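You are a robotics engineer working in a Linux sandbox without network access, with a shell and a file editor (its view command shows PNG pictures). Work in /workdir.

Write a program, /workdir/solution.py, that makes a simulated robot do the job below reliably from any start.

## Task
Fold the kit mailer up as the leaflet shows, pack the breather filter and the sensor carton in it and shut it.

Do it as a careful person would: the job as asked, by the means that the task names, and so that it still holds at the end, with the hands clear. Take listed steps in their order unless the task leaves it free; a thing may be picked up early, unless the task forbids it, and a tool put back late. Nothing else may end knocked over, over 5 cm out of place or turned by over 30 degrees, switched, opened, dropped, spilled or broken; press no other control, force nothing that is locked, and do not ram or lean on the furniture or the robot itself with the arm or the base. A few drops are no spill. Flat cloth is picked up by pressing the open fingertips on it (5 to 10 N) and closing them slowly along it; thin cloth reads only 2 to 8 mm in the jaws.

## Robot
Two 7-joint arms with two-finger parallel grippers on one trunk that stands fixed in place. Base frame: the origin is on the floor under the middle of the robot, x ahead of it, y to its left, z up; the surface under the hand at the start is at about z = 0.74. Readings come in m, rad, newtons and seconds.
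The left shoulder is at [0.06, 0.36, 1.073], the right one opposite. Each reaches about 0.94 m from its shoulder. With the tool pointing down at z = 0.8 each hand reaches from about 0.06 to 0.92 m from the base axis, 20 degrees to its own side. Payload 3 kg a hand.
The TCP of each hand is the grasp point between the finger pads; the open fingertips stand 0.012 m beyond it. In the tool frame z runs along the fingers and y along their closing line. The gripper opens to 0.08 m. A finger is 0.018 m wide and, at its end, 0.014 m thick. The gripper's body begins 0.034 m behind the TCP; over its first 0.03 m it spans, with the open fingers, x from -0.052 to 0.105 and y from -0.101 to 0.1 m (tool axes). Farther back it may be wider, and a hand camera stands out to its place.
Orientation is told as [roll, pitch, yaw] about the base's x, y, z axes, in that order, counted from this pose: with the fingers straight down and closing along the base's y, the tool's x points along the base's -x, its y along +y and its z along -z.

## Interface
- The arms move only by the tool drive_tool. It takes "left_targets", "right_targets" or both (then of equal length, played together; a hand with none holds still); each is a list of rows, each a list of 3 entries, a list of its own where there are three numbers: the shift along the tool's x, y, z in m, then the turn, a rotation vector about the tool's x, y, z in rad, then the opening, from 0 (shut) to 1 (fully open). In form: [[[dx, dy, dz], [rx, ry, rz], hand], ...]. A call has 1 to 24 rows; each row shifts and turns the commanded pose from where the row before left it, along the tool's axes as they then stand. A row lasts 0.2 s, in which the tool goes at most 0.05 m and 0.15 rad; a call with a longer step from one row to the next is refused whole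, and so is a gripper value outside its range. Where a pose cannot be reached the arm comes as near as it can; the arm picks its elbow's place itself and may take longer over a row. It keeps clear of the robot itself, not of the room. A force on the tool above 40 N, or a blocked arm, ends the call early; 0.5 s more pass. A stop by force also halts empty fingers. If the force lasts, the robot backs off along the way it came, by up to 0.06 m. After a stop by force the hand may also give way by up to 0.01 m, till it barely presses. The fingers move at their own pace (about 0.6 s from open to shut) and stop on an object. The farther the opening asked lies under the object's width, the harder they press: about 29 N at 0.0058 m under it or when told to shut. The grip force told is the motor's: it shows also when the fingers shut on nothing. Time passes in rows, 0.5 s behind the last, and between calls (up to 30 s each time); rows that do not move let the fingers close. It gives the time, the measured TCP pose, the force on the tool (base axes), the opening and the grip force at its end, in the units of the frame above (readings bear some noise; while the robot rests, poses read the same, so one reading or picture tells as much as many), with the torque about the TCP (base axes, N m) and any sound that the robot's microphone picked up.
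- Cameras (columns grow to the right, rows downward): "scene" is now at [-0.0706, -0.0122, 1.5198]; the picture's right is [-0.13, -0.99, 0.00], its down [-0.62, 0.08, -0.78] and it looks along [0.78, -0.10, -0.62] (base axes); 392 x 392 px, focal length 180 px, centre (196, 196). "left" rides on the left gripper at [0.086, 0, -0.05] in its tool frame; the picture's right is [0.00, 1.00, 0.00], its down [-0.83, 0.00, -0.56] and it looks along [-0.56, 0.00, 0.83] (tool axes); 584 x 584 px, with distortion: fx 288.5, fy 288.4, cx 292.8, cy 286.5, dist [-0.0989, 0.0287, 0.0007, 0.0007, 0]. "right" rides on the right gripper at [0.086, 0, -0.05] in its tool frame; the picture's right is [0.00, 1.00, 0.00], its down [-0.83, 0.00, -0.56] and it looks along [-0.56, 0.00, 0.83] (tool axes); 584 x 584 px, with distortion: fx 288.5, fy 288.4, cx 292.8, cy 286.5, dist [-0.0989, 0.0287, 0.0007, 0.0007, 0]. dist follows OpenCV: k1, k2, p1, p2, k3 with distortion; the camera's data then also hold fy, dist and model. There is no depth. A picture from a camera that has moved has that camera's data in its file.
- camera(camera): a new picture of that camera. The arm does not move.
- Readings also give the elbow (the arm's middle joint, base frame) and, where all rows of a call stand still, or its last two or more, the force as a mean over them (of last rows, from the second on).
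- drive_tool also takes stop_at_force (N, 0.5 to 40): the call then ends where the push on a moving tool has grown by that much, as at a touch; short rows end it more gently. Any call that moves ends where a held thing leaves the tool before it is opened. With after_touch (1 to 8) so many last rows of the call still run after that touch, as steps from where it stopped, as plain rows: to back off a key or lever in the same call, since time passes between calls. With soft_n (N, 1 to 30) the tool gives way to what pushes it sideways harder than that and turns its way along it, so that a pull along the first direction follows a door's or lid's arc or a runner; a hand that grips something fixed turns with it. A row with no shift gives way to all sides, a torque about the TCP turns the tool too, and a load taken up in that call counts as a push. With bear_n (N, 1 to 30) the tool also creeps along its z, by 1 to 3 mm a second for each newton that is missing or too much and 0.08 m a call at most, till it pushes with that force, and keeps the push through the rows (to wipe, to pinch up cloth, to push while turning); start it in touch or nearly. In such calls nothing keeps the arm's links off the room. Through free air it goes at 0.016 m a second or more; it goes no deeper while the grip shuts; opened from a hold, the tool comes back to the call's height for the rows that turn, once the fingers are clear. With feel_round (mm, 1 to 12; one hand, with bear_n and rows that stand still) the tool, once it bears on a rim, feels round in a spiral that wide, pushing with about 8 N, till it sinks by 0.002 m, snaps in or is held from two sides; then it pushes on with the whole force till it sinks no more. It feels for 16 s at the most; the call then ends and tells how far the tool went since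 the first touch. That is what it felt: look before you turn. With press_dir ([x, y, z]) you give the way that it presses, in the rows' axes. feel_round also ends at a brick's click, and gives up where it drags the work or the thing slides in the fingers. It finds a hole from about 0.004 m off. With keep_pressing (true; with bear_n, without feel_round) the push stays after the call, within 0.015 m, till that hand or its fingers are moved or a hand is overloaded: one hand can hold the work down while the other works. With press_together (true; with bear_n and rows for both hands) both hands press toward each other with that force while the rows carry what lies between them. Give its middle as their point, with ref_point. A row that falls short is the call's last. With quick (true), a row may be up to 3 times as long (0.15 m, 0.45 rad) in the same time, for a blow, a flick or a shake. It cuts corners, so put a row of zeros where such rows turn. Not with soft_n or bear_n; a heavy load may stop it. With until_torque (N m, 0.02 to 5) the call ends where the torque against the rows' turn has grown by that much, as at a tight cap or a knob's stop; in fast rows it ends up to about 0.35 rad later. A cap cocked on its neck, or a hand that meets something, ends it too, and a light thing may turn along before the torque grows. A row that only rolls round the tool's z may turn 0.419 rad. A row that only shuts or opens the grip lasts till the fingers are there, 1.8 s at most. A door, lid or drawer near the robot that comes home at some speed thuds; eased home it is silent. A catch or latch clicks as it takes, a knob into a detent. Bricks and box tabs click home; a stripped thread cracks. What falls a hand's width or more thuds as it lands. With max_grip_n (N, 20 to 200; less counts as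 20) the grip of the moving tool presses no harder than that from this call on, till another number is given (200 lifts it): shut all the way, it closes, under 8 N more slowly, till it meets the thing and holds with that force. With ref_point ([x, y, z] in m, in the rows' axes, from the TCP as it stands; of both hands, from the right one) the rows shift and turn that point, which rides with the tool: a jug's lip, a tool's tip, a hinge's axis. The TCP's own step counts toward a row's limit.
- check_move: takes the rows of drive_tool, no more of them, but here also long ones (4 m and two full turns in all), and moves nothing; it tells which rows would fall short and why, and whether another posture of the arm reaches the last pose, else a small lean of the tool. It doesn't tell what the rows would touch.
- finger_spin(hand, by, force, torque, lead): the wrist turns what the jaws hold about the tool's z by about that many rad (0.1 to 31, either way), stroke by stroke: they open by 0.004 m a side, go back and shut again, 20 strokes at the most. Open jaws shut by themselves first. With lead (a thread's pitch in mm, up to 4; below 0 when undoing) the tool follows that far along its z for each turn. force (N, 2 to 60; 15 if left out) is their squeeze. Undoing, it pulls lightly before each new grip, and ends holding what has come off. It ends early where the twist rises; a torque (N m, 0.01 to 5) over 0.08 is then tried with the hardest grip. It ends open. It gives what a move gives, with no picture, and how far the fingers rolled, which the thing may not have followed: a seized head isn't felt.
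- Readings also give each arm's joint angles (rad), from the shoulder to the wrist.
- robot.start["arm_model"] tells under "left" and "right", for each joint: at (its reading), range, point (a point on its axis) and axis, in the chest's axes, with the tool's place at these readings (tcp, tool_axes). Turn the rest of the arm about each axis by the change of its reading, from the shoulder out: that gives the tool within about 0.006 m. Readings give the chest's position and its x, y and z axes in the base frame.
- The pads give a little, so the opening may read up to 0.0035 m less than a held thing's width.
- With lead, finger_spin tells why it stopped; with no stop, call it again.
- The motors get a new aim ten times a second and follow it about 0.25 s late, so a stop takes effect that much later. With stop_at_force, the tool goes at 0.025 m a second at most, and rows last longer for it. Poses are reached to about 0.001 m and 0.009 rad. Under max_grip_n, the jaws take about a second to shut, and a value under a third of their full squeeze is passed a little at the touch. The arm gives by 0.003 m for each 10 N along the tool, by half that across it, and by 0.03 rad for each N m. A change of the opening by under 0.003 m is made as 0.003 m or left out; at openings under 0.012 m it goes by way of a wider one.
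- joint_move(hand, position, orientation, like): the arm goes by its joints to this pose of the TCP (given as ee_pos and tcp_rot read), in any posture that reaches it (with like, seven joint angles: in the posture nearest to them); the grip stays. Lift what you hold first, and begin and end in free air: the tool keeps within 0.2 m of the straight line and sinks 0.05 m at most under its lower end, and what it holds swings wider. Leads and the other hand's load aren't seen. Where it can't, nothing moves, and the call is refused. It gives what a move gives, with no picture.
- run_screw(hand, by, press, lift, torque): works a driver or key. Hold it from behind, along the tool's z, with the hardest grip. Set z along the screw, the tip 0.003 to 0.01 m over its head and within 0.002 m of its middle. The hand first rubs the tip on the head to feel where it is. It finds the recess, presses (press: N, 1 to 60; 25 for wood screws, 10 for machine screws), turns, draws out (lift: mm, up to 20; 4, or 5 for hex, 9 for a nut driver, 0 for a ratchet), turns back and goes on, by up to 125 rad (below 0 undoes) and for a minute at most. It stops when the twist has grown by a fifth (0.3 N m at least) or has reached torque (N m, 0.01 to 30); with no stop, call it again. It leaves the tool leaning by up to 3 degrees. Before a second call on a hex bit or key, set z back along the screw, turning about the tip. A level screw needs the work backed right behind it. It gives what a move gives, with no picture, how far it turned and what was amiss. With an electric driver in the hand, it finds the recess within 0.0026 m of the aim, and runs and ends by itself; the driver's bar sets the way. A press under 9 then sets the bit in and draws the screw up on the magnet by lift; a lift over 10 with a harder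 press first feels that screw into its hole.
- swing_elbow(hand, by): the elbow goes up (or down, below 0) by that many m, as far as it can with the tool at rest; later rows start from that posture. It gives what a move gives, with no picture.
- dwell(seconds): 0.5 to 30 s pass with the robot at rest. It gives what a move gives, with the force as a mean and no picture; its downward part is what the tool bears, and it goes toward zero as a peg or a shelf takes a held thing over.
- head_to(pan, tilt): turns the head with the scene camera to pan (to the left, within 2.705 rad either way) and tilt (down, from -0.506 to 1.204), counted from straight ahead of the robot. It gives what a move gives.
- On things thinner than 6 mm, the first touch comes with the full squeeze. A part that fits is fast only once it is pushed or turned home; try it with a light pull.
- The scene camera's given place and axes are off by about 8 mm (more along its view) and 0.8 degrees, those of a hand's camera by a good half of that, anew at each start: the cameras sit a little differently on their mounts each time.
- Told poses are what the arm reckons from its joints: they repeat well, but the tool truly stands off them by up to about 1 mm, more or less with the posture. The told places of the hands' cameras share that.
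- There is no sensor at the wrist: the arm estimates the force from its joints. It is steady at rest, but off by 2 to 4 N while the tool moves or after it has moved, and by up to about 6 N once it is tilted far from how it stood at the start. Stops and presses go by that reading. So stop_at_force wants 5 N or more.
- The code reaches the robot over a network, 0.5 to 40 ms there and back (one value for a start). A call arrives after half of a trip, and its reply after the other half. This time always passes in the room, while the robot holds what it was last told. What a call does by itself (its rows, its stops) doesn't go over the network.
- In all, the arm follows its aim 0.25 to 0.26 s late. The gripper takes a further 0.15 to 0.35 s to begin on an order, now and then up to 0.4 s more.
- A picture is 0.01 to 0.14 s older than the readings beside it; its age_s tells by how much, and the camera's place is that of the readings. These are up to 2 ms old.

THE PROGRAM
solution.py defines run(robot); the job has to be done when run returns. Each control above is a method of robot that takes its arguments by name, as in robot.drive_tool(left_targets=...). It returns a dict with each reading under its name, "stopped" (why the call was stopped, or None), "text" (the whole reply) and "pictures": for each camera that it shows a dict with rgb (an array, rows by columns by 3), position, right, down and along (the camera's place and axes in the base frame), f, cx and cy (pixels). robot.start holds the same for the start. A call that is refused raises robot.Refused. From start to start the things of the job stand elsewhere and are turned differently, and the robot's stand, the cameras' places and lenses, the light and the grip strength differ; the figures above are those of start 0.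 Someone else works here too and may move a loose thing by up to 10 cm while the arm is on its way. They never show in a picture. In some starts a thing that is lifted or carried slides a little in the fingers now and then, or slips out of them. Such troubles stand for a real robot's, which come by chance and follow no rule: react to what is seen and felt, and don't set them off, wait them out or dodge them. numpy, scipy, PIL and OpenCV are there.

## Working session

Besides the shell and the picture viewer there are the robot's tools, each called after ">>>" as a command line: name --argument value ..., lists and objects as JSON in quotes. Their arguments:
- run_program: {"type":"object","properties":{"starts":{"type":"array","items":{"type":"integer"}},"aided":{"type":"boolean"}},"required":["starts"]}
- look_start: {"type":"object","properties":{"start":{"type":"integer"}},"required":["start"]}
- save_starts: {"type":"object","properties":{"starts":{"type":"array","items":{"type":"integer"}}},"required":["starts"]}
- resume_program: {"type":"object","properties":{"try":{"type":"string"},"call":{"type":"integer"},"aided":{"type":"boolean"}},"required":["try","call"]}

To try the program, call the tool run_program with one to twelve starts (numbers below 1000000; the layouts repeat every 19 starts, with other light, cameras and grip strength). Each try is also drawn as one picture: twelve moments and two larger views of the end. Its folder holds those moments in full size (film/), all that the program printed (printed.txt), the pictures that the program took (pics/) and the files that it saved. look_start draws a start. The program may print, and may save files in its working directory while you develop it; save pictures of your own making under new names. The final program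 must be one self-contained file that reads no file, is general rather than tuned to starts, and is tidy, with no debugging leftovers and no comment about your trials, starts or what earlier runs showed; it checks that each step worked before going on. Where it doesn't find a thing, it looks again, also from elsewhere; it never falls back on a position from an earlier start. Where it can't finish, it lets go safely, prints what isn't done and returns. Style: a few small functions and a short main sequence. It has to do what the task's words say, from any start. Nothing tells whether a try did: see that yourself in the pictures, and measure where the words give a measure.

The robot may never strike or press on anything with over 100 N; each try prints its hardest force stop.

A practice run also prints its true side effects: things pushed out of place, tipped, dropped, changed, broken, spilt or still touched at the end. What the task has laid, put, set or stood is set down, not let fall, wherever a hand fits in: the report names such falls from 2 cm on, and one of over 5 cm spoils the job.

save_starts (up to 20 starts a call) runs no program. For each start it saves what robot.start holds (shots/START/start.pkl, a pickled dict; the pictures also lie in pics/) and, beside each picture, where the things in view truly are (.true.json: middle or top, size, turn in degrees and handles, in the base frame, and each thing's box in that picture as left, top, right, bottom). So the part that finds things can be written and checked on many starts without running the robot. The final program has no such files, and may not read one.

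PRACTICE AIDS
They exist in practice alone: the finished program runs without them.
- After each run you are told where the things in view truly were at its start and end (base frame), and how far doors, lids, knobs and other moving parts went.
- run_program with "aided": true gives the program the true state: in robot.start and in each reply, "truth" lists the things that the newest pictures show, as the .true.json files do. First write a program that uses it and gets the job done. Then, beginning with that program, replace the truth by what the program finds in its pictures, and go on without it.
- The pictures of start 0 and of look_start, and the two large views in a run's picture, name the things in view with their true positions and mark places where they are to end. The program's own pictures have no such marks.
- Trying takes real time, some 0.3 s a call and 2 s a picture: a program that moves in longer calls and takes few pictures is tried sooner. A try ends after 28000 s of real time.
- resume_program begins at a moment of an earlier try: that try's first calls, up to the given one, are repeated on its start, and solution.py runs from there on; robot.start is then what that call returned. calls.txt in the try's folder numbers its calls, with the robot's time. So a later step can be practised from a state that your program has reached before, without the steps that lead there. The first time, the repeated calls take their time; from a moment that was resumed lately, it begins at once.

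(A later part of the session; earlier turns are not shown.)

```bash
cd /workdir && cat src/e_folding.py
```

```text
# ---------------------------------------------------------------- the front and back walls

def press_on(arms, hand, point, axes, force, sideways=0):
    """Bring the open fingertips down on flat card till they bear on it with that force."""
    on_card = CARD - min((axes @ V(x, y, 0))[2] for x in (-9, 9) for y in (-54, 54))
    arms.move(hand, [pose((*point, 90), axes, 80), pose((*point, on_card + 18), axes)])
    arms.move(hand, pose((*point, on_card + 3), axes), 5)
    free = arms.force(hand)
    arms.move(hand, pose((*point, on_card - 1.5), axes), 0.5)
    for _ in range(3):
        arms.nudge(hand, np.clip((arms.force(hand) - free - V(sideways, 0, force)) * 0.34, -5, 5), 3)


def slide_blank(job):
    """Slide the blank square to the robot, its front wall over the table's edge."""
    arms, mailer = job.arms, job.mailer
    x = np.clip(430, job.edge + 76, job.edge + 105)
    goal = V(x, np.interp(x, (350, 446), (20, 90)), 0)
    for _ in range(5):
        job.look()
        start = mailer.place()
        if (np.abs(goal - start) < (6, 12, 3)).all():
            return
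        arms.nudge('right', rot('z', -start[2]) @ V(0, -100, 0), 40)
        press_on(arms, 'left', (0, 0), rot('z', -start[2] / 2) @ ACROSS['left'], 12)
        point, axes, _ = arms.pose('left')
        arms.place = BASE
        arms.move('left', [(to_base(place, point) - TABLE * UP, rot('z', place[2]) @ axes, None)
                           for place in np.linspace(start, goal, 12)[1:]], 8, 3)
        arms.nudge('left', 60 * UP)
        mailer.update(zip(PLACE, goal))
    raise Failed('the blank does not slide')


def scoop_front(arms, y):
    """Lift the overhanging front wall on the near finger's pad and pinch it upright."""
    def on_pad(angle, gap):
        lean, opening, depth = blend(angle, (0, 45, 55, 90), (20, 0, 0, 0), (50, 50, 50, 10), (11, 9, 9, 20))
        edge = arc((-CREASE_X, y), (-1, 0), LID_X - CREASE_X + gap, angle) - V(CARD / 2 * sin(angle), 0, 0)
        return pose(edge, rot('y', -lean) @ ACROSS['left'], opening, (0, -opening / 2, TIP - depth))

    arms.move('left', [shifted(on_pad(0, 12), height * UP) for height in (120, 25)])
    arms.move('left', on_pad(0, 12), 8)
    arms.move('left', on_pad(0, -4), 2)
    arms.move('left', [on_pad(a, np.interp(a, (0, 30), (-5, -0.5))) for a in range(5, 91, 5)], 6)
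    arms.move('left', pose((-CREASE_X, y, 44), ACROSS['left'], 0), 3)
    arms.pinch('left')


def raise_front(job):
    """Stand the front wall up, bending it far over so that it stays up."""
    def on_pad(angle):
        point = arc((-CREASE_X, 55), (-1, 0), 48, angle) - CARD / 2 * V(sin(angle), 0, cos(angle))
        return pose(point, ACROSS['left'], 30, (0, -15, TIP))

    arms, leaning = job.arms, rot('y', 38) @ DOWN
    arms.move_both({'left': pose((-100, 110, 250), ACROSS['left'], 50), 'right': pose((35, -50, 120), leaning, 80)})
    press_on(arms, 'right', (25, -5), leaning, 26, 3)
    scoop_front(arms, 55)
    arms.move('right', [shifted(arms.pose('right'), by) for by in ((5, 0, 14), (60, -10, 40))], 15)
    press_on(arms, 'right', (110, -20), leaning, 25)
    arms.grip('left', 30)
    arms.move('left', [on_pad(a) for a in (*range(90, 151, 5), 153, 156)], 5)
    arms.wait(2)
    arms.move('left', [on_pad(a) for a in range(150, 80, -10)] + [pose((-88, 55, 46), ACROSS['left'], 16)], 8)
    arms.nudge('left', 80 * UP)
    arms.nudge('right', 80 * UP)
    job.expect({'front': 55}, front=75)


def prise_up(arms, hand, crease, way, radius, top, axes=DOWN):
    """Press the shut fingertips against the edge of flat card and swing it up, so that it springs back ajar."""
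    def at(angle, gap, height):
        point = arc(crease, way, radius(angle), angle) + gap * V(*way, 0) + (height - CARD / 2) * UP
        return pose(point, axes, 0, leading_edge(axes, -V(*way, 0)))

    arms.move(hand, [at(0, 7, height) for height in (80, 15, 3)])
    before = arms.height(hand)
    arms.move(hand, at(0, 7, -2.5), 0.3)
    table = 2.3 - (before - arms.height(hand))
    arms.move(hand, [at(0, 7, table), at(0, -6.5, table)], 1)
    arms.move(hand, at(0, -6.5, 4.5), 1.5)
    arms.move(hand, [at(a, -6.5, -1.5) for a in np.linspace(0, top, 11)[1:]], radius(0) / 15)
    arms.wait(1)
    arms.move(hand, at(top, 30, 0))


def raise_back(job):
    """Swing the lid and the back wall up by the far edge, and bend the back wall far over."""
    def radius(angle):
        return np.interp(angle, (0, 16, 37, 50, 63, 77, 90), (248.6, 248.3, 247, 245, 242.5, 240, 238))

    def axes(angle):
        return rot('y', np.interp(angle, (25, 60, 90, 122), (-4, 0, 0, 30))) @ DOWN

    def at_edge(angle):
        depth = np.interp(angle, (12, 30, 45, 90), (24, 18, 12, 10))
        return raised_to(2, pose(arc(crease, (1, 0), radius(angle) + 2, angle) - depth * UP, axes(angle), 0, (9, 0, TIP)))

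    def on_face(angle, reach):
        point = arc(crease, (1, 0), reach, angle) + CARD / 2 * V(sin(angle), 0, -cos(angle))
        return pose(point, axes(angle), 0, (9, 0, TIP))

    arms, crease, leaning = job.arms, (CREASE_X, -50), rot('x', 15) @ ACROSS['right']
    arms.move_both({'left': pose((200, 60, 200), DOWN, 0), 'right': pose((0, -192, 150), leaning, 80)})
    press_on(arms, 'right', (0, -192), leaning, 25)
    prise_up(arms, 'left', crease, (1, 0), radius, 35, axes(0))
    arms.move('left', [shifted(at_edge(5), (12, 0, height)) for height in (100, 5)])
    arms.move('left', [shifted(at_edge(5), (gap, 0, 0)) for gap in (12, -4)], 4)
    arms.move('left', [at_edge(a) for a in range(10, 86, 5)] + [on_face(a, 236) for a in range(95, 121, 5)], 22)
    arms.move('left', [on_face(122, 180), on_face(124, 120), on_face(126, 70)], 20)
    arms.move('left', [on_face(a, 56) for a in range(130, 151, 5)], 5)
    arms.move('left', on_face(163, 56), 1)
    arms.wait(2)
    arms.move('left', [on_face(a, 58) for a in (145, 135, 125)], 10)
    arms.move('left', [on_face(122, 120), *(on_face(a, 235) for a in range(120, 74, -10)), on_face(72, 300)], 30)
    arms.home('left')
    arms.nudge('right', 110 * UP)
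    arms.home('right')
    job.mailer.update({f'{hand} {end} ear': -20 for hand in HANDS for end in ('front', 'back')})
    job.expect({'back': 75}, back=94, lid=16, front=74, flap=0)


# ---------------------------------------------------------------- holding the mailer

def take_hold(job, hand, way, grip):
    """Pinch upright card and bear down on it; then the other hand lets go."""
    arms = job.arms
    arms.move(hand, way)
    arms.move(hand, (*grip[:2], 20), 3)
    arms.pinch(hand)
    arms.nudge(hand, -7 * UP, 1.5)
    if job.holder:
        let_go(job)
    job.holder = hand


def let_go(job):
    arms, hand = job.arms, job.holder
    arms.nudge(hand, 7 * UP, 2)
    arms.grip(hand, 34)
    job.holder = None
    arms.nudge(hand, 55 * UP)
    arms.nudge(hand, (-25, 190 * SIDE[hand], 30), 40)


def hold_front(job, hand):
    """Hold the mailer by its front wall, and bring it to where both hands work well."""
    arms, mailer, s = job.arms, job.mailer, SIDE[hand]
    axes = rot('x', -15 * s) @ ACROSS[hand]
    if job.holder != hand:
        way = [pose(point, axes, 60) for point in ((-76, 230 * s, 150), (-76, 60 * s, 100), (-76, 60 * s, 43))]
        take_hold(job, hand, way, pose((-CREASE_X, 60 * s, 43), axes))
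        mailer['front'] = 90
    goal = V(min(520, job.edge + 255), 15, 0)
    if (np.abs(mailer.place() - goal) > (20, 20, 5)).any():
        bearing_down = arms.pose(hand)
        arms.nudge(hand, 9 * UP, 2)
        arms.place = goal
        arms.move(hand, shifted(bearing_down, 9 * UP), 12, 3)
        arms.move(hand, bearing_down, 1)
        mailer.update(zip(PLACE, goal))
        job.look('back', 'lid')


def hold_flap(job, hand):
    """Hold the mailer by the flap of its upright lid."""
    s = SIDE[hand]
    axes = rot('x', -18 * s) @ ACROSS[hand]
    if job.holder != hand:
        point = folded('flap', (FLAP_X + 22, 60 * s, CARD / 2), job.mailer)
        way = [pose(point + by, axes, 70) for by in ((-30, 170 * s, 70), (0, 25 * s, 70), (0, 0, 0))]
        job.mailer.update(lid=90 - job.mailer['back'], flap=0)
        take_hold(job, hand, way, pose(folded('flap', (FLAP_X + 22, 60 * s, CARD / 2), job.mailer), axes))


# ---------------------------------------------------------------- ears and wings

SWING_ANGLES = (-10, 25, 45, 65, 90, 130, 160)
EAR_RADIUS, EAR_HEIGHT = (48, 48, 46, 44, 42, 42, 42), (22, 28, 31, 33, 36, 38, 38)
SWINGS = {  # at those angles: the crease's x and y; the fingertips' radius and height; the hand's turn and leans
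    'front ear': ([-CREASE_X] * 7, [EAR_Y] * 7, EAR_RADIUS, EAR_HEIGHT, [90] * 7, [15] * 7, [0] * 7),
    'back ear': ([CREASE_X] * 5 + [70.4, 74.4], [EAR_Y] * 7, EAR_RADIUS, EAR_HEIGHT,
                 (0, 0, 45, 90, 90, 90, 90), (30, 30, 30, 20, 15, 8, 8), (0, 0, 12, 22, 22, 15, 15)),
    'wing': ([68.5] * 7, [WING_Y] * 7, [40] * 7, [150] * 7,
             (0, 0, 30, 70, 90, 90, 90), (20, 20, 20, 20, 15, 10, 10), (0, 0, 5, 15, 20, 15, 15)),
}


def pushing(hand, part, angle):
    """The shut fingertips on the outer face of an upright ear or wing that stands at this angle."""
    s = SIDE[hand]
    x, y, radius, height, turn, outward, backward = blend(angle, SWING_ANGLES, *SWINGS[part])
    along, normal = V(-np.sign(x) * sin(angle), s * cos(angle), 0), V(np.sign(x) * cos(angle), s * sin(angle), 0)
    axes = rot('x', -s * outward) @ rot('y', -backward) @ rot('z', s * turn) @ ACROSS[hand]
    gap = CARD / 2 + np.abs(normal @ axes[:, :2]) @ (9, FINGER)
    return pose(V(x, s * y, height) + radius * along + gap * normal, axes, 0)


def stand_by(arms, hand, axes):
    arms.move(hand, pose((-30, 270 * SIDE[hand], 140), axes, 0))


def fold_ears(job, hand):
    """Swing this side's ears in, bending them far over so that they stay square."""
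    arms = job.arms
    hold_front(job, OTHER[hand])
    for part in ('front ear', 'back ear'):
        if job.mailer[f'{hand} {part}'] < 70:
            start = pushing(hand, part, -38)
            stand_by(arms, hand, start[1])
            arms.move(hand, [shifted(start, (0, 50 * SIDE[hand], 75)), start])
            arms.move(hand, [pushing(hand, part, a) for a in np.arange(-30, 167, 7)], 9)
            arms.wait(1)
            arms.move(hand, [pushing(hand, part, a) for a in np.linspace(166, 70, 6)], 15)
            arms.nudge(hand, 50 * UP)
    stand_by(arms, hand, DOWN)
    ears = [f'{hand} front ear', f'{hand} back ear']
    job.expect(dict.fromkeys(ears, 70), back=80, lid=job.mailer['lid'], **dict.fromkeys(ears, 90))


def fold_wing(job, hand):
    """Swing a wing of the lid in, bending it far over so that it stays square."""
    arms, s, wing = job.arms, SIDE[hand], f'{hand} wing'
    hold_flap(job, OTHER[hand])
    start = pushing(hand, 'wing', -25)
    arms.move(hand, [shifted(start, (-40, 130 * s, 30)), shifted(start, (0, 60 * s, 20)), start])
    arms.move(hand, [pushing(hand, 'wing', a) for a in np.arange(-17, 173, 7)], 9)
    arms.wait(1)
    for a in (150, 130, 110, 100, 90, 80, 70, 100, 80):
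        arms.move(hand, pushing(hand, 'wing', a), 8)
    arms.nudge(hand, (-20, 120 * s, 40), 40)
    job.mailer[wing] = 89


# ---------------------------------------------------------------- the side walls

def right_back_wall(job, hand):
    """Pinch a folded back ear and rock the back wall upright by it."""
    def at(angle, lean, opening, lift=0):
        point = arc((CREASE_X, EAR_Y * SIDE[hand]), (1, 0), 30, angle) + 45 * V(-sin(angle), 0, cos(angle))
        return pose(point + lift * UP, rot('y', lean) @ DOWN, opening)

    arms, now = job.arms, job.mailer['back']
    arms.move(hand, [pose((-10, 150 * SIDE[hand], 110), DOWN, 44), pose((0, EAR_Y * SIDE[hand], 80), DOWN),
                     at(now, -6, 44, 10), at(now, -6, 44)])
    arms.pinch(hand)
    arms.move(hand, [at((now + 90) / 2, 0, 0), at(90, 0, 0, -3)], 4)
    arms.move(hand, at(90, 24, 0, -3), 4, 3)
    arms.wait(1)
    arms.move(hand, at(90, 0, 0, -3), 4, 3)
    arms.grip(hand, 30)
    arms.nudge(hand, 70 * UP)
    stand_by(arms, hand, DOWN)


def roll_side(arms, hand, x):
    """Swing a side wall up by its edge and roll its inner wall over the ears."""
    def radius(angle):
        return 132.8 - np.interp(angle, (0, 22, 47, 75, 100), (0, 1.2, 3, 5, 6.5))

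    def at_edge(angle, gap, depth):
        point = arc(crease, (0, s), radius(angle), angle) + V(0, s * gap, -depth - CARD / 2)
        return raised_to(3, pose(point, rot('x', -18 * s) @ DOWN, 0, (0, -s * FINGER, TIP)))

    def on_inner(outer, top, inner, lean, opening):
        angles = {f'{hand} outer': outer, f'{hand} top': top, f'{hand} inner': inner}
        point = folded(f'{hand} inner', (x, 222.2 * s, 0), angles)
        return pose(point, rot('x', -lean * s) @ DOWN, opening, (0, -s * (opening / 2 + FINGER), TIP))

    def inner_pad(y, height, opening):
        return pose((x, s * y, height), DOWN, opening, (0, -s * opening / 2, TIP))

    s = SIDE[hand]
    crease = (x, s * WALL_Y)
    prise_up(arms, hand, crease, (0, s), radius, 50)
    arms.move(hand, [at_edge(45, 75, 0), at_edge(25, 40, 0), at_edge(8, 20, 12)])
    arms.move(hand, [at_edge(a, -7, np.interp(a, (8, 80), (12, 15))) for a in range(8, 81, 4)], 10)
    arms.move(hand, [on_inner(78, 17, 15, 10, 0), on_inner(86, 19, 17, 0, 0)], 8)
    arms.move(hand, on_inner(86, 19, 17, 0, 56), 5)
    arms.move(hand, [on_inner(91, a, a, 0, 56) for a in (24, 30, 35, 40, 44.5)], 8)
    arms.move(hand, [inner_pad(68, 55, 56), inner_pad(66, 30, 56)], 6)
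    arms.move(hand, [inner_pad(111 - opening, 26, opening) for opening in (48, 40, 32, 24, 16)], 1.5)


def seat_tabs(arms, hand, x, clicks):
    """Squeeze the rolled wall, rock it and press on its top till both tabs have clicked."""
    def at(height, opening, lean=0):
        return pose((x, 104.7 * SIDE[hand], height + 9), rot('y', lean) @ DOWN, opening, (0, 0, TIP - 9))

    for _ in range(4):
        arms.move(hand, at(26, 0), 3)
        arms.pinch(hand, 3)
        arms.move(hand, at(20, 0), 2)
        if arms.clicks < clicks:
            arms.move(hand, [at(20, 0, lean) for lean in (4, -4, 0)], 2, 2)
        arms.grip(hand, 26)
        arms.move(hand, at(14, 26), 1)
        if arms.clicks >= clicks:
            arms.move(hand, at(24, 40), 3)
            arms.nudge(hand, 70 * UP)
            return
    raise Failed(f'the {hand} tabs do not click')


def lock_side(job, hand):
    arms, mailer = job.arms, job.mailer
    hold_front(job, OTHER[hand])
    stand_by(arms, hand, DOWN)
    if mailer['back'] < 86:
        right_back_wall(job, hand)
    clicks = arms.clicks + 2
    roll_side(arms, hand, -35)
    seat_tabs(arms, hand, -35, clicks)
    stand_by(arms, hand, DOWN)
    mailer.update({'back': 89, f'{hand} outer': 90, f'{hand} top': 90, f'{hand} inner': 90})
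    job.expect({}, lid=-4)


def put_down(job):
    """Let go of the mailer and look at it with both hands."""
    if job.holder:
        let_go(job)
    for hand in HANDS:
        job.arms.home(hand)
    job.look('lid')


# ---------------------------------------------------------------- the lid

def crease_flap(job):
    """Pinch the flap and bend it forward by turning the hand."""
    def at(lid, flap, press):
        angles = {'back': 90, 'lid': lid, 'flap': flap}
        point = folded('flap', (FLAP_X + 22, 60, CARD / 2), angles) - press * V(-sin(lid), 0, cos(lid))
        return pose(point, rot('y', -lid - flap) @ rot('x', -18) @ ACROSS['left'])

    arms = job.arms
    hold_flap(job, 'left')
    arms.move('left', [at(-20 * part, 82 * part, 7 - 3 * part) for part in np.linspace(0, 1, 11)], 10, 4.5)
    arms.wait(1)
    arms.move('left', [at(*stop) for stop in ((-15, 68, 3), (-10, 54, 2), (-6, 42, 0))], 10, 4.5)
    arms.grip('left', 30)
    job.holder = None
    arms.nudge('left', -50 * arms.pose('left')[1][:, 2], 25)
    arms.move('left', pose((-40, 230, 280), ACROSS['left']))
    job.expect({'flap': 25, 'left wing': 84, 'right wing': 84}, lid=-6, flap=42, **{'left wing': 89, 'right wing': 89})


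def straddling(lid, flap, on_flap, on_lid, gap=0):
    """One fingertip on the flap and one on the lid, each that far from the crease between them."""
    angles = {'back': 90, 'lid': lid, 'flap': flap}
    front, rear = folded('flap', (FLAP_X + on_flap, 0, 0), angles), folded('lid', (FLAP_X - on_lid, 0, -gap), angles)
    lean = bearing(rear[0] - front[0], front[2] - rear[2])
    return pose((front + rear) / 2, rot('y', lean) @ ACROSS['left'], np.linalg.norm(rear - front))


def shut_lid(job):
    """Fold the flap under, swing the lid down with it, let the flap in behind the front wall and press home."""
    def on_flap_tip(flap):
        point = folded('flap', (END_X, 0, 0), {'back': 90, 'lid': lid, 'flap': flap})
        return pose(point, rot('y', -lid) @ ACROSS['left'], 54, (0, -37, TIP))

    def on_lid(angle, lean, opening, lift=0):
        point = folded('lid', (FLAP_X - 58, 0, 0), {'back': 90, 'lid': angle}) + lift * UP
        return pose(point, rot('y', lean) @ ACROSS['left'], opening, (0, opening / 2, TIP))

    arms, mailer = job.arms, job.mailer
    lid, flap = mailer['back'] + mailer['lid'] - 90, mailer['flap']
    arms.move('left', [shifted(on_flap_tip(flap), height * UP) for height in (50, 10)])
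    arms.move('left', [on_flap_tip(a) for a in np.linspace(flap, 90, 6)], 4)
    folding = ((100, 46, 12, 3), (110, 45, 22, 1.5), (120, 43, 33), (128, 42, 42))
    arms.move('left', [straddling(lid, *stop) for stop in folding], 4, 4.5)
    arms.move('left', [straddling(a, 128, 42, 42) for a in np.linspace(lid, 68, 17)[1:]], 8, 3.5)
    letting_in = ((69, 120, 36, 45), (71, 112, 29, 49), (73, 104, 21, 54), (74, 92, 12, 58))
    arms.move('left', [straddling(*stop) for stop in letting_in] + [on_lid(74, 10, 72), on_lid(74, 18, 72)], 4, 3.5)
    arms.move('left', [on_lid(78, 14, 60), on_lid(84, 8, 52), on_lid(90, 0, 48)], 3, 3.5)
    arms.move('left', on_lid(90, 0, 48, -6), 1)
    arms.move('left', on_lid(90, 0, 48, 15), 3)
    arms.nudge('left', 100 * UP)
    mailer['flap'] = 90
    job.expect({'lid': 86}, lid=90)
```

```bash
cd /workdir && cat dev/hook.py dev/x1.py
```

```text
# ================================================================ dev hook
import pickle, base64, inspect, time
np.set_printoptions(suppress=True, precision=1)
def log(*a):
    with open('log.txt', 'a') as f: print(*a, file=f)
NAMES = {'front wall': 'front', 'back wall': 'back', 'lid': 'lid', 'tuck flap': 'flap'}
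for _h in HANDS:
    NAMES.update({f'{_h} front ear': f'{_h} front ear', f'{_h} back ear': f'{_h} back ear', f'{_h} outer wall': f'{_h} outer', f'{_h} wall top': f'{_h} top', f'{_h} inner wall': f'{_h} inner', f'{_h} lid wing': f'{_h} wing'})
ab = lambda n: ''.join(w[0] for w in n.split()) if ' ' in n else n
class D: n = 0; A = {}; shown = {}; place = None; items = {}; pics = []; step = ''; told = V(0, 0, 0)
def digest(reply):
    T = reply.get('truth') or []
    if isinstance(T, dict): T = T['things']
    T = {t['name']: t for t in T}
    D.A.update({NAMES[n[11:]]: t['now'] for n, t in T.items() if 'now' in t and n[11:] in NAMES})
    for k, n in (('filter', 'breather filter'), ('carton', 'sensor carton')):
        if n in T: D.items[k] = V(*(V(*T[n]['centre']) * 1e3 - TABLE * UP), T[n]['yaw'], T[n]['tilt'])
    if 'kit mailer' in T:
        m = T['kit mailer']; th = m['yaw'] + 90; L = [((0, 0), m['centre'][:2])]
        for n, t in T.items():
            k = {'left outer wall': (0, 108.2), 'right outer wall': (0, -108.2), 'back wall': (66.4, 0), 'front wall': (-66.4, 0)}.get(n[11:])
            if k: L.append((k, t['pivot'][:2]))
        A = np.array([a for a, _ in L], float); W = np.array([w for _, w in L]) * 1e3
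        if len(L) > 2:
            a = A - A.mean(0); w = W - W.mean(0); th = bearing((a * w).sum(), (a[:, 0] * w[:, 1] - a[:, 1] * w[:, 0]).sum())
        D.place = V(*(W.mean(0) - rot('z', th)[:2, :2] @ A.mean(0)), th); D.tilt = m['tilt']
def dplace(a, b):
    d = a - b; d[2] = (d[2] + 180) % 360 - 180; return d
def caller():
    for f in inspect.stack()[2:]:
        if f.function not in ('move', 'move_both', 'drive', 'call', 'attempt', 'nudge', 'grip', 'pinch', 'wait', '_call', '_drive', '<listcomp>', '<dictcomp>', 'note'): return f'{f.function}:{f.lineno}'
_call0 = Arms.call
def _call(self, control, **kw):
    r = _call0(self, control, **kw); D.n += 1; digest(r)
    notes = [l for l in r['text'].split('\n') if re.match('heard|stopped|.* hand out of', l)]
    if notes: log(f'  {D.n} !', caller(), *[n[:150] for n in notes])
    if control == 'camera': D.pics.append((kw['camera'], r['pictures'][kw['camera']]))
    return r
Arms.call = _call
def _samples(poly):
    c = np.array(poly, np.float32); lo, hi = c.min(0), c.max(0)
    pts = [(x, y) for x in np.arange(lo[0], hi[0], 10) for y in np.arange(lo[1], hi[1], 10) if cv2.pointPolygonTest(c, (float(x), float(y)), False) >= 0]
    for a, d in zip(c, np.roll(c, -1, 0)): pts += list(np.linspace(a, d, 2 + int(np.linalg.norm(d - a) / 5)))
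    return np.c_[np.array(pts), np.full(len(pts), 1.5)]
SAMPLES = {n: _samples(v[3]) for n, v in PANELS.items()}
BOXES = {'body': ((0, 0, -73), (22, 102, 39)), 'link': ((0, 0, -160), (36, 36, 60)), 'cam': ((90, 0, -68), (17, 13, 17))}
_drive0 = Arms.drive
def _drive(self, paths, step, turn, **o):
    before = dict(self.aim); near = {}
    if D.place is not None and step > 14:
        names = list(SAMPLES); cloud = np.vstack([to_base(D.place, folded(n, SAMPLES[n], D.A)) for n in names]); owner = np.repeat(names, [len(SAMPLES[n]) for n in names])
        for h, path in paths.items():
            p0, R0, g = before[h]
            for p, R, g1 in path:
                g = g if g1 is None else g1
                rv = Rotation.from_matrix(R0.T @ R).as_rotvec(); m = 1 + int(max(np.linalg.norm(p - p0) / 20, np.linalg.norm(rv) / .15))
                for f in np.arange(1, m + 1) / m:
                    q = (cloud - p0 - f * (p - p0)) @ (R0 @ Rotation.from_rotvec(rv * f).as_matrix())
                    for part, (c, e) in BOXES.items():
                        d = np.abs(q - c) - e; d = np.linalg.norm(np.maximum(d, 0), axis=1) + np.minimum(d.max(1), 0) - 1.5; i = d.argmin()
                        key = f'{h[0]}.{part}/{ab(owner[i])}'
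                        if d[i] < near.get(key, 0): near[key] = d[i]
                p0, R0 = p, R
    out = _drive0(self, paths, step, turn, **o)
    ch = [f'{ab(n)}={a:.0f}' for n, a in D.A.items() if abs(a - D.shown.get(n, 0)) > 2.5]
    D.shown.update({n: a for n, a in D.A.items() if abs(a - D.shown.get(n, 0)) > 2.5})
    if D.place is not None and np.abs(dplace(D.place, D.told)).max() > 2:
        D.told = D.place; ch.append(f'@{D.place}' + (f' t{D.tilt}' if D.tilt > 1 else ''))
    F = [f'{h[0]}{from_base(self.place, self.measured(h)[0] + TIP * self.measured(h)[1][:, 2]).round()} F{self.force(h).round()}' for h in paths]
    if ch or near or VERBOSE(D.step) or any(np.linalg.norm(self.force(h)) > 32 for h in paths):
        log(f'  {D.n}', caller(), *ch, *F, *[f'NEAR {k} {d:.0f}' for k, d in near.items()])
    return out
Arms.drive = _drive
_look0 = Job.look
def _look(self, *creases):
    t = time.process_time(); before = dict(self.mailer)
    try: return _look0(self, *creases)
    finally:
        m = self.mailer
        log(f'  {D.n} LOOK', m.place(), 'err', dplace(m.place(), D.place) if D.place is not None else '', *[f"{ab(c)}={m[c]:.0f}({D.A.get(c, np.nan):.0f})" for c in creases], f'n={D.inliers} {time.process_time() - t:.0f}s')
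        pickle.dump(dict(before=before, after=dict(m), creases=creases, pics=D.pics[-3 + bool(self.holder):], A=dict(D.A), place=D.place, items=dict(D.items)), open(f'look{D.n:03d}.pkl', 'wb'))
Job.look = _look
_fit0 = Mailer.fit
def _fit(self, *a, **k):
    D.inliers = _fit0(self, *a, **k); return D.inliers
Mailer.fit = _fit
_items0 = find_items
def find_items(mailer, view):
    r = _items0(mailer, view)
    log(f'  {D.n} items', *[f'{k} {v} ' + (f'err{v[:2] - D.items[k][:2]} {(v[2] - D.items[k][3] + 90) % 180 - 90:.0f} z{D.items[k][2]:.0f}' if k in D.items else '') for k, v in r.items()])
    pickle.dump(dict(mailer=dict(mailer), pic=[p for p in D.pics[-6:] if np.allclose(V(*p[1]['position']) * 1e3, view.position)][-1], items=dict(D.items)), open(f'item{D.n:03d}_{view.camera}_{int(view.position[0])}.pkl', 'wb'))
    return r
_withdraw0 = withdraw
def withdraw(job):
    log(f'  {D.n} WITHDRAW')
    if not RETRY and D.step != 'end':
        job.view('scene'); raise SystemExit
    _withdraw0(job)
def print(*a, file=None, _p=print):
    if file is None: log('PRINT', *a)
    _p(*a, file=file)
def run(robot):
    job = Job(robot); first = 0; digest(robot.start)
    if STATE:
        S = pickle.loads(base64.b64decode(STATE)); first = S['first']; D.n = S['n']; D.A = {**S['A'], **D.A}; D.shown = dict(D.A)
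        job.mailer.update(S['mailer']); job.items, job.edge, job.holder = S['items'], S['edge'], S['holder']; job.arms.aim, job.arms.place = S['aim'], S['place']
    try:
        for number in range(first, len(STEPS)):
            D.step = STEPS[number][0]
            log(f'== {number} {D.step} call {D.n} t={job.arms.reading["clock"]:.0f}', *([f'edge {job.edge} err', dplace(job.mailer.place(), D.place) if D.place is not None else job.mailer.place()] if number == 1 else []))
            pickle.dump(dict(first=number, n=D.n, A=D.A, mailer=dict(job.mailer), items=job.items, edge=job.edge, holder=job.holder, aim=job.arms.aim, place=job.arms.place), open(f'state{number}.pkl', 'wb'))
            if number == LAST: return
            if not perform(job, *STEPS[number]): log('GAVE UP'); return
        D.step = 'end'; withdraw(job); job.view('scene')
        log('DONE', job.arms.reading['clock'], {ab(k): round(v) for k, v in D.A.items()}, D.items)
    except SystemExit: pass
def trial(job):
    arms = job.arms; arms.place = BASE
    for h, xy in (('left', (480, 330)), ('right', (440, -290))):
        s = SIDE[h]
        for tag, axes in (('flat', DOWN), ('tilt', rot('x', 4 * s) @ DOWN)):
            at = lambda z: pose((*xy, z), axes, 0, (0, -s * 14, TIP))
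            arms.move(h, [at(100), at(15)])
            for step in (1.5, 0.7, 0.3):
                out = []
                for k in range(5):
                    arms.move(h, at(3 + 0.13 * k), 3); z0 = arms.height(h)
                    arms.attempt(h, at(-1.5), step)
                    m = re.search(r'at (\d+) N', arms.reading['text']); out.append((m[1] if m else '-', round(z0, 1), round(arms.height(h), 1)))
                log('RESULT', h, tag, step, *[f'{a}N {b}>{c}' for a, b, c in out])
        arms.move(h, at(100))
STEPS = STEPS[:3] + (('trial', trial),)
```

```bash
cd /workdir && cat dev/steps.py
```

```text
SIDE = {'left': 1, 'right': -1}
OUT = {'left': L0, 'right': R0}
OTHER = {'left': 'right', 'right': 'left'}

def hold(b, h, x, y, R, g, force=18, zc=3.0, side=(0, 0)):
    """press with the lowest corner of the fingers"""
    low = min((R @ V(sx * 9, sy * (g / 2 + 14), 0))[2] for sx in (-1, 1) for sy in (-1, 1))
    b.path(**{h: [P((x, y, 70), R, g), P((x, y, zc + 18 - low), R)]})
    b.path(step=5, **{h: P((x, y, zc + 4 - low), R)})
    f0 = b.force(h)
    b.path(step=1.2, **{h: P((x, y, zc - low - 0.3 * force), R)})
    for _ in range(2):
        e = b.force(h) - f0 - V(*side, force)
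        b.path(step=3, **{h: b.shift(h, np.clip(e * V(.35, .35, .33), -4, 4))})
    b.show('hold', [h])

def lift_off(b, h, dz=60):
    b.path(step=15, **{h: b.shift(h, (0, 0, dz))})

def arc(hinge, out, r, a):
    return V(*hinge, 1.5) + V(*out, 0) * r * cosd(a) + UP * r * sind(a)

def face(R, way, g=0):
    """the fingertips' edge that leads when the hand moves that way"""
    w = R.T @ way
    return V(9 * np.sign(w[0]), 0, 12) if abs(w[0]) > abs(w[1]) else V(0, (14 + g / 2) * np.sign(w[1]), 12)

def edge_lift(b, h, R, hinge, out, r, top, push):
    o3 = V(*out, 0); tip = face(R, -o3)
    at = lambda a, d, z: P(arc(hinge, out, r, a) + o3 * d + UP * (z - 1.5), R, 0, tip)
    b.path(**{h: [at(0, 7, 60), at(0, 7, 15), at(0, 7, 4)]})
    f0 = b.force(h)
    b.path(step=0.7, **{h: at(0, 7, -2)})
    z = -1.5
    d = -push
    b.path(step=2, **{h: [at(0, 7, z), at(0, d, z)]}); b.show('in', [h])
    b.path(step=1.5, **{h: at(0, d, z + 6)}); b.show(f'z{z:.1f}', [h])
    a0 = np.degrees(6 / r)
    A = np.linspace(a0, top, 16)
    b.path(step=r / 15, **{h: [at(a, d, z) for a in A[:6]]}); b.show('up', [h])
    b.path(step=r / 15, **{h: [at(a, d, z) for a in A[6:]]}); b.show('up', [h])
    b.path(**{h: b.shift(h, o3 * (0.3 * r + 25) + UP * 10)}); b.show('free', [h])

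def catch(b, h, R, hinge, out, r, a0=10, depth=20):
    """raise a flap that rests above a0 with the outer pad, and pinch it"""
    o3 = V(*out, 0); s = np.sign(R[:, 1] @ o3)
    pad = lambda p, g: P(p, R, g, (0, s * g / 2, 12))
    start = arc(hinge, out, r + 8, 0)
    b.path(**{h: [pad(start + UP * 70, 50), pad(start + UP * 8, 50)]})
    b.path(step=3, **{h: pad(start + UP * 2, 50)})
    pts = []
    for a in np.arange(a0, 90.1, 5):
        k = max(0, a - 55) / 35
        p = arc(hinge, out, r - 0.5, a) + o3 * 1.5 * sind(a) - UP * (9 + k * (depth - 9))
        pts.append(pad(p, 50 - 40 * k))
    for i in range(0, len(pts), 6):
        b.path(step=8, **{h: pts[i:i + 6]}); b.show('up', [h])
    b.path(step=3, **{h: P(arc(hinge, out, r - depth, 90), R, 0)})
    b.grip(h, 0); b.show('pinched'); log(b.last[h + '_gripper_width'], b.last[h + '_gripper_force'])
    if b.last[h + '_gripper_width'] < 0.001: raise Stop

def overfold_front(b, h, y):
    R = OUT[h]; s = np.sign(R[0, 1])
    b.grip(h, 30)
    pad = lambda a, g=30: P(arc((-66.4, y), (-1, 0), 48, a) + 1.5 * V(-sind(a), 0, -cosd(a)), R, g, (0, -s * g / 2, 12))
    b.path(step=6, **{h: [pad(a) for a in range(90, 151, 5)]}); b.show('over')
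    b.wait(1)
    b.path(step=6, **{h: [pad(a) for a in (153, 156)]}); b.show('over')
    b.wait(4); b.show('over')
    b.path(step=10, **{h: [pad(a) for a in range(150, 70, -10)]}); lift_off(b, h, 80); b.show('free')

def prise(b, h, R, hinge, out, rn, top, push):
    o3 = V(*out, 0); tip = face(R, -o3)
    at = lambda a, d, z: P(arc(hinge, out, rn(a), a) + o3 * d + UP * (z - 1.5), R, 0, tip)
    b.path(**{h: [at(0, 7, 80), at(0, 7, 15), at(0, 7, 3)]}); b.show('near')
    b.path(step=0.3, **{h: at(0, 7, -1.5)}); b.show('table')
    b.path(step=1, **{h: [at(0, 7, -0.3), at(0, -push, -0.3)]}); b.show('in')
    b.path(step=1.5, **{h: at(0, -push, 4.5)})
    A = np.linspace(0, top, 11)[1:]
    for i in (0, 5):
        b.path(step=rn(0) / 15, **{h: [at(a, -push, -1.5) for a in A[i:i + 5]]}); b.show('up')
    b.wait(1)
    b.path(**{h: at(top, 30 + rn(0) * (1 - cosd(top)), 0)}); b.show('free')

def raise_back(b, h, y, top=163):
    hinge = (66.4, y); tip = V(9, 0, 12)
    rn = lambda a: np.interp(a, [0, 16, 37, 50, 63, 77, 90], [249.1, 248.5, 247, 245, 242.5, 240, 238])
    prise(b, h, Ry(-4) @ OUT[h], hinge, (1, 0), rn, 35, 7)
    R = lambda a: Ry(np.interp(a, [25, 60, 90, 122], [-4, 0, 0, 30])) @ DOWN
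    edge = lambda a: above(P(arc(hinge, (1, 0), rn(a) + 2, a) - UP * np.interp(a, [8, 12, 30, 45, 90], [24, 24, 18, 12, 10]), R(a), 0, tip), 2)
    on = lambda a, r: P(arc(hinge, (1, 0), r, a) + 1.5 * V(sind(a), 0, -cosd(a)), R(a), 0, tip)
    p, R0_, _ = edge(5)
    b.path(**{h: [(p + V(12, 0, 100), R0_, 0), (p + V(12, 0, 5), R0_, 0)]}); b.path(step=4, **{h: [(p + V(12, 0, 0), R0_, 0), (p - V(4, 0, 0), R0_, 0)]})
    b.warn = False
    for a0 in (10, 35, 60):
        b.path(step=20, **{h: [edge(a) for a in range(a0, a0 + 26, 5)]}); b.show('up')
    b.path(step=25, **{h: [on(a, 236) for a in range(95, 121, 5)]}); b.show('120')
    b.path(step=20, **{h: [on(122, 180), on(124, 120), on(126, 70)]}); b.show('slid')
    b.path(step=5, **{h: [on(a, 56) for a in range(130, 151, 5)]}); b.show('over')
    for a in np.linspace(154, top, 3):
        b.path(step=2, **{h: on(a, 56)}); b.wait(1); b.show('over')
    b.wait(2); b.show('over')
    b.path(step=10, **{h: [on(a, 58) for a in (145, 135, 125)]})
    b.path(step=30, **{h: [on(122, 120), on(120, 235)] + [on(a, 235) for a in range(110, 74, -10)] + [on(72, 300)]}); b.show('free')
    b.warn = True

def fold_ear(b, h, back, top=166):
    s = SIDE[h]; k = 1 if back else -1
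    def at(e, dz=0):
        d, n = V(-k * sind(e), s * cosd(e), 0), V(k * cosd(e), s * sind(e), 0)
        R = Rx(-s * 15) @ DOWN
        if back:
            turn, tx, ty = (np.interp(e, [25, 45, 65, 90, 130], v) for v in ([0, 45, 90, 90, 90], [30, 30, 20, 15, 8], [0, 12, 22, 22, 15]))
            R = Rx(-s * tx) @ Ry(-ty) @ Rz(s * turn) @ OUT[h]
        reach = 1.5 + 9 * abs(R[:, 0] @ n) + 14 * abs(R[:, 1] @ n)
        rho = np.interp(e, [30, 90], [48, 42])
        lean = np.interp(e, [100, 160], [0, 8]) if back else 0
        return P(V(k * 66.4 + lean, s * 105, np.interp(e, [-10, 40, 90, 130], [22, 30, 36, 38]) + dz) + rho * d + reach * n, R, 0)
    e0 = -38
    p, R, _ = at(e0)
    b.path(**{h: [(p + V(0, s * 50, 75), R, 0), (p, R, 0)]})
    b.warn = False
    b.path(step=10, **{h: [at(e) for e in np.arange(e0, 27, 8)]}); b.show('ear26')
    b.path(step=10, **{h: [at(e) for e in np.arange(34, 91, 8)]}); b.show('ear90')
    b.path(step=8, **{h: [at(e) for e in np.linspace(95, top, 10)]}); b.show('ear'); b.wait(1.5)
    b.path(step=15, **{h: [at(e) for e in np.linspace(top, 70, 6)] + [at(70, 50)]}); b.show('ear free')
    b.warn = True

def pinch_front(b, h, y, press=6, to=None):
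    R = Rx(-SIDE[h] * 15) @ OUT[h]
    b.path(**{h: [P((-76, SIDE[h] * 190, 130), R, 60), P((-76, y, 100), R, 60), P((-76, y, 43), R, 60)]})
    b.path(step=3, **{h: P((-66.4, y, 43), R, 20)}); b.grip(h, 0); b.show('pinched', [h]); log(b.last[h + '_gripper_width'])
    if to:
        grip = b.cmd(h); b.path(step=2, **{h: b.shift(h, (0, 0, 2))}); b.frame(*to)
        b.path(step=12, turn=0.05, **{h: (grip[0] + V(0, 0, 2), grip[1], 0)}); b.show('carried'); press += 2
    b.path(step=1, **{h: b.shift(h, (0, 0, -press))}); b.show('down', [h])

def let_go(b, h, press=6):
    b.path(step=2, **{h: b.shift(h, (0, 0, press))}); b.grip(h, 30); lift_off(b, h, 50)
    b.path(**{h: b.shift(h, (-20, SIDE[h] * 150, 40))})

def right_back(b, h):
    s = SIDE[h]; R = OUT[h]; at = lambda x, z=160: P((x, s * 138, z), R, 0)
    b.path(**{h: [P((40, s * 240, 200), R, 0), at(175, 215), at(175)]})
    b.warn = False
    b.path(step=10, **{h: at(50)}); b.show('pushed')
    b.path(**{h: [at(110), at(110, 215), P((0, s * 240, 200), R, 0)]}); b.show('free')
    b.warn = True

def roll_side(b, h, x=-35, r=132.8, start=0):
    c0 = b.clicks; s = SIDE[h]; n = h[0]; out = (0, s); o3 = V(0, s, 0); hinge = (x, s * 108.2)
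    rn = lambda a: r - np.interp(a, [0, 22, 47, 75, 100], [0, 1.2, 3, 5, 6.5])
    lead = lambda p, R, g=0: P(p, R, g, face(R, -o3, g))
    at = lambda a, d, z, R=DOWN: lead(arc(hinge, out, rn(a), a) + o3 * d + UP * (z - 1.5), R)
    if start == 0: prise(b, h, DOWN, hinge, out, rn, 50, 6)
    RL = Rx(-s * 18) @ DOWN
    b.path(**{h: [at(25, 40, 0, RL), above(at(8, 20, -12, RL), 4)]}); b.show('free')
    b.warn = False
    for A in (range(8, 41, 4), range(45, 81, 5)):
        b.path(step=10, **{h: [above(at(a, -7, -np.interp(a, [8, 60, 80], [12, 14, 15]), RL), 3) for a in A]}); b.show('up')
    def on(a, t, i, u, lean, g, pad=False):
        p = placed(n + 'iw', (x, s * (178.2 + u), 0), {n + 'ow': a, n + 'wt': t, n + 'iw': i})
        R = Rx(-s * lean) @ DOWN
        return P(p, R, g, (0, -s * (g / 2 + (0 if pad else 14)), 12))
    b.path(step=8, **{h: [on(78, 17, 15, 45, 10, 0), on(86, 19, 17, 44, 0, 0)]}); b.show('vertical')
    b.path(step=5, **{h: on(86, 19, 17, 44, 0, 56)}); b.show('open')
    b.path(step=8, **{h: [on(91, t, t, 44, 0, 56) for t in (24, 30, 35, 40, 44.5)]}); b.show('level')
    pad = lambda y, z, g: P((x, s * y, z), DOWN, g, (0, -s * g / 2, 12))
    b.path(step=6, **{h: [pad(68, 55, 56), pad(66, 30, 56)]}); b.show('down')
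    b.path(step=1.5, **{h: [pad(111 - g, 26, g) for g in (48, 40, 32, 24, 16)]}); b.show('g16')
    b.path(step=3, **{h: P((x, s * 104.7, 26), DOWN, 0)}); b.wait(0.5); b.show('g0'); log(b.last[h + '_gripper_width'], b.last[h + '_gripper_force'])
    tw = lambda t: P((x, s * 104.7, 29), Ry(t) @ DOWN, 0, (0, 0, 3))
    b.path(step=2, **{h: tw(0)})
    for _ in range(3):
        if b.clicks - c0 >= 2: break
        b.path(turn=0.035, **{h: [tw(4), tw(-4), tw(0)]}); b.show('twisted')
    b.grip(h, 26); b.path(step=1, **{h: P((x, s * 104.7, 14), DOWN, 26)}); b.show('pressed')
    b.path(step=3, **{h: P((x, s * 104.7, 24), DOWN, 40)}); lift_off(b, h, 70); b.show('free')
    b.warn = True

def set_back(b, h, a=78, lean=24):
    s = SIDE[h]
    at = lambda a, t, g, dz=0: P((66.4 + 30 * cosd(a) - 45 * sind(a), s * 105, 1.5 + 30 * sind(a) + 45 * cosd(a) + dz), Ry(t) @ DOWN, g)
    b.warn = False
    b.path(**{h: [P((-10, s * 150, 110), DOWN, 44), P((0, s * 105, 80), DOWN, 44), at(a, -6, 44, 10), at(a, -6, 44)]})
    b.grip(h, 0); b.show('ear pinched'); log(b.last[h + '_gripper_width'])
    b.path(step=4, **{h: [at((a + 90) / 2, 0, 0), at(90, 0, 0, -3)]}); b.show('pulled')
    for t in (lean / 2, lean):
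        b.path(turn=0.05, **{h: at(90, t, 0, -3)}); b.show('leaned')
    b.wait(1)
    b.path(turn=0.05, **{h: at(90, 0, 0, -3)}); b.show('upright'); b.grip(h, 30); lift_off(b, h, 70); b.show('free')
    b.warn = True

def home(b, h, R=DOWN, sw=50):
    p = V(520, SIDE[h] * 400, TABLE + 230)
    b.path(**{h: (b.B.T @ (p - b.o), b.B.T @ R, None)})
    q, e = ik(h, p, R, sw)
    r = b.call('joint_move', hand=h, position=(p / 1e3).tolist(), orientation=Rot.from_matrix(R @ DOWN.T).as_euler('xyz').tolist(), like=q.tolist())
    b.show('home', [h])

def lid_back(b, h, y=0):
    at = lambda x, z=232: P((x, y, z), DOWN, 0)
    b.warn = False
    b.path(**{h: [at(100, 290), at(-50, 290), at(-50)]})
    b.path(step=10, **{h: at(80)}); b.show('lid pushed')
    b.path(**{h: [at(30), at(30, 290)]}); b.show('free')
    b.warn = True

def pack(b, h, c, yaw, width, z, y):
    s = SIDE[h]; R = Rz((yaw + 90) % 180 - 90) @ DOWN
    b.path(**{h: [P((c[0], s * 300, 120), R, 80), P((*c, 70), R, 80)]})
    b.path(step=10, **{h: P((*c, z), R, 80)})
    b.grip(h, width - 3, max_grip_n=20); b.show('grasped'); log(b.last[h + '_gripper_width'], b.last[h + '_gripper_force'])
    b.path(step=25, **{h: [P((*c, 60), R), P((c[0], s * 290, 80), R), P((-10, s * 290, 110), DOWN), P((-10, y, 110), DOWN), P((0, y, 90), DOWN), P((0, y, z + 12), DOWN)]})
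    b.path(step=1.5, **{h: P((0, y, z + 3.5), DOWN)}); b.show('set')
    b.grip(h, width + 12, max_grip_n=200); b.path(**{h: [P((0, y, 110), DOWN), P((-40, s * 300, 150), DOWN)]}); b.show('free')

def pinch_flap(b, h, lid=-2, press=8):
    s = SIDE[h]; R = Rx(-s * 18) @ OUT[h]
    c = placed('tf', (259 + 22, s * 60), {'bw': 89, 'lid': lid}); c0 = placed('tf', (259 + 22, s * 60), {'bw': 89, 'lid': 0})
    b.path(**{h: [P((c[0] - 30, s * 230, 280), R, 70), P(c + V(0, s * 25, 70), R, 70), P(c, R, 70)]})
    b.grip(h, 0); b.show('flap pinched'); log(b.last[h + '_gripper_width'])
    b.path(step=3, **{h: [P(c0, R), P(c0 - UP * press, R)]}); b.show('down')

def fold_wing(b, h, top=170):
    s = SIDE[h]
    def at(e, dz=0):
        d, n = V(-sind(e), s * cosd(e), 0), V(cosd(e), s * sind(e), 0)
        turn, tx, ty = (np.interp(e, [25, 45, 65, 90, 130], v) for v in ([0, 30, 70, 90, 90], [20, 20, 20, 15, 10], [0, 5, 15, 20, 15]))
        R = Rx(-s * tx) @ Ry(-ty) @ Rz(s * turn) @ OUT[h]
        reach = 1.5 + 9 * abs(R[:, 0] @ n) + 14 * abs(R[:, 1] @ n)
        return P(V(68.5, s * 97, 150 + dz) + 40 * d + reach * n, R, 0)
    p, R, _ = at(-25)
    b.path(**{h: [(p + V(-40, s * 110, 30), R, 0), (p + V(0, s * 60, 20), R, 0), (p, R, 0)]})
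    b.warn = False
    b.path(step=10, **{h: [at(e) for e in np.arange(-25, 27, 8)]}); b.show('wing26')
    b.path(step=10, **{h: [at(e) for e in np.arange(34, 91, 8)]}); b.show('wing90')
    b.path(step=8, **{h: [at(e) for e in np.linspace(95, top, 10)]}); b.show('wing')
    for e in (176, 182):
        b.path(step=2, **{h: at(e)}); b.show('wing')
    b.wait(2)
    b.path(step=15, **{h: [at(e) for e in np.linspace(top, 70, 6)]}); b.path(**{h: b.shift(h, (-20, s * 80, 40))}); b.show('wing free')
    b.warn = True

def crease_flap(b, h, top=105, back=-40):
    s = SIDE[h]; R = Rx(-s * 18) @ OUT[h]
    at = lambda l, a, g=0: P(placed('tf', (281, s * 60), {'bw': 90, 'lid': l, 'tf': a}), Ry(-l - a) @ R, g)
    b.warn = False
    for F in (np.linspace(0, .5, 6), np.linspace(.6, 1, 5)):
        b.path(step=15, turn=0.08, **{h: [at(back * min(1, 1.5 * f), top * f) for f in F]}); b.show('flap')
    b.wait(1)
    b.path(step=15, turn=0.1, **{h: [at(back * (1 - f), top + f * (50 - top)) for f in np.linspace(.2, 1, 5)]}); b.show('flap back')
    b.grip(h, 30); p, R, g = b.cmd(h)
    b.path(**{h: [(p - R[:, 2] * 50, R, g), P((-40, s * 230, 260), Rx(-s * 35) @ OUT[h], 0)]}); b.show('free')
    b.warn = True

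def wings_in(b, end=52):
    def at(h, l, e, off=0, dz=0):
        s = SIDE[h]; R = Rx(-s * 35) @ OUT[h]
        p = placed(h[0] + 'lw', (222, s * 135, 0), {'bw': 90, 'lid': l, h[0] + 'lw': e})
        return P(p + V(0, s * off, dz), R, 0, face(R, V(0, -s, 0)))
    both = lambda L: {h: [at(h, *a) for a in L] for h in SIDE}
    b.path(**both([(0, 70, 90, 50), (0, 70, 35)])); b.warn = False
    b.path(step=5, **both([(0, 70, 5), (0, 100)])); b.show('wings held')
    for L in ((4, 8, 12, 16), (20, 25, 30, 35), np.linspace(40, end, 4)):
        b.path(step=7, **both([(l, 100, 0, -2) for l in L])); b.show('lid')
    b.path(**both([(end, 90, 25), (end, 90, 80, 60)])); b.show('free')
    b.warn = True

def straddle(h, y, l, a, r, q, gap=0):
    """one fingertip on the flap, r from its crease, the other on the lid, q from it"""
    A = {'bw': 90, 'lid': l, 'tf': a}
    F, Q = placed('tf', (259 + r, y, 0), A), placed('lid', (259 - q, y, -gap), A)
    g = np.linalg.norm(Q - F)
    return P((F + Q) / 2, Ry(np.degrees(np.arctan2(F[2] - Q[2], Q[0] - F[0]))) @ OUT[h], g)

def close_lid(b, h, y, l0=-8, a0=54, fold=128):
    s = SIDE[h]; k = np.sign(OUT[h][0, 1])
    def tip(a, dz=0):
        p = placed('tf', (315.5, y, 0), {'bw': 90, 'lid': l0, 'tf': a})
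        return P(p + UP * dz, Ry(-l0) @ OUT[h], 54, (0, -k * (27 + 10), 12))
    b.path(**{h: [P((0, s * 200, 300), OUT[h], 54), tip(a0, 50), tip(a0, 8)]})
    b.warn = False
    b.path(step=4, **{h: [tip(a) for a in np.linspace(a0, 90, 5)]}); b.show('flap 90')
    b.path(step=4, turn=0.08, **{h: [straddle(h, y, l0, *v) for v in ((100, 46, 12, 3), (110, 45, 22, 1.5), (120, 43, 33), (fold, 42, 42))]}); b.show('flap folded')
    for L in np.split(np.linspace(l0, 68, 17)[1:], 4):
        b.path(step=8, turn=0.06, **{h: [straddle(h, y, l, fold, 42, 42) for l in L]}); b.show(f'lid {L[-1]:.0f}')
    b.snap('scene')
    b.path(step=4, turn=0.06, **{h: [straddle(h, y, *v) for v in ((69, 120, 36, 45), (71, 112, 29, 49), (73, 104, 21, 54), (74, 92, 12, 58))]}); b.show('let in')
    on = lambda l, t, g, dz=0: P(placed('lid', (259 - 58, y, 0), {'bw': 90, 'lid': l}) + UP * dz, Ry(t) @ OUT[h], g, (0, k * g / 2, 12))
    b.path(step=4, turn=0.06, **{h: [on(74, 10, 72), on(74, 18, 72)]}); b.show('turned')
    b.path(step=3, turn=0.06, **{h: [on(78, 14, 60), on(84, 8, 52), on(90, 0, 48)]}); b.show('shut')
    for dz in (-2, -4, -6):
        b.path(step=1, **{h: on(90, 0, 48, dz)}); b.show('pressed')
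    b.path(step=3, **{h: on(90, 0, 48, 15)}); b.show('eased')
    lift_off(b, h, 100); b.show('free')
    b.warn = True
```

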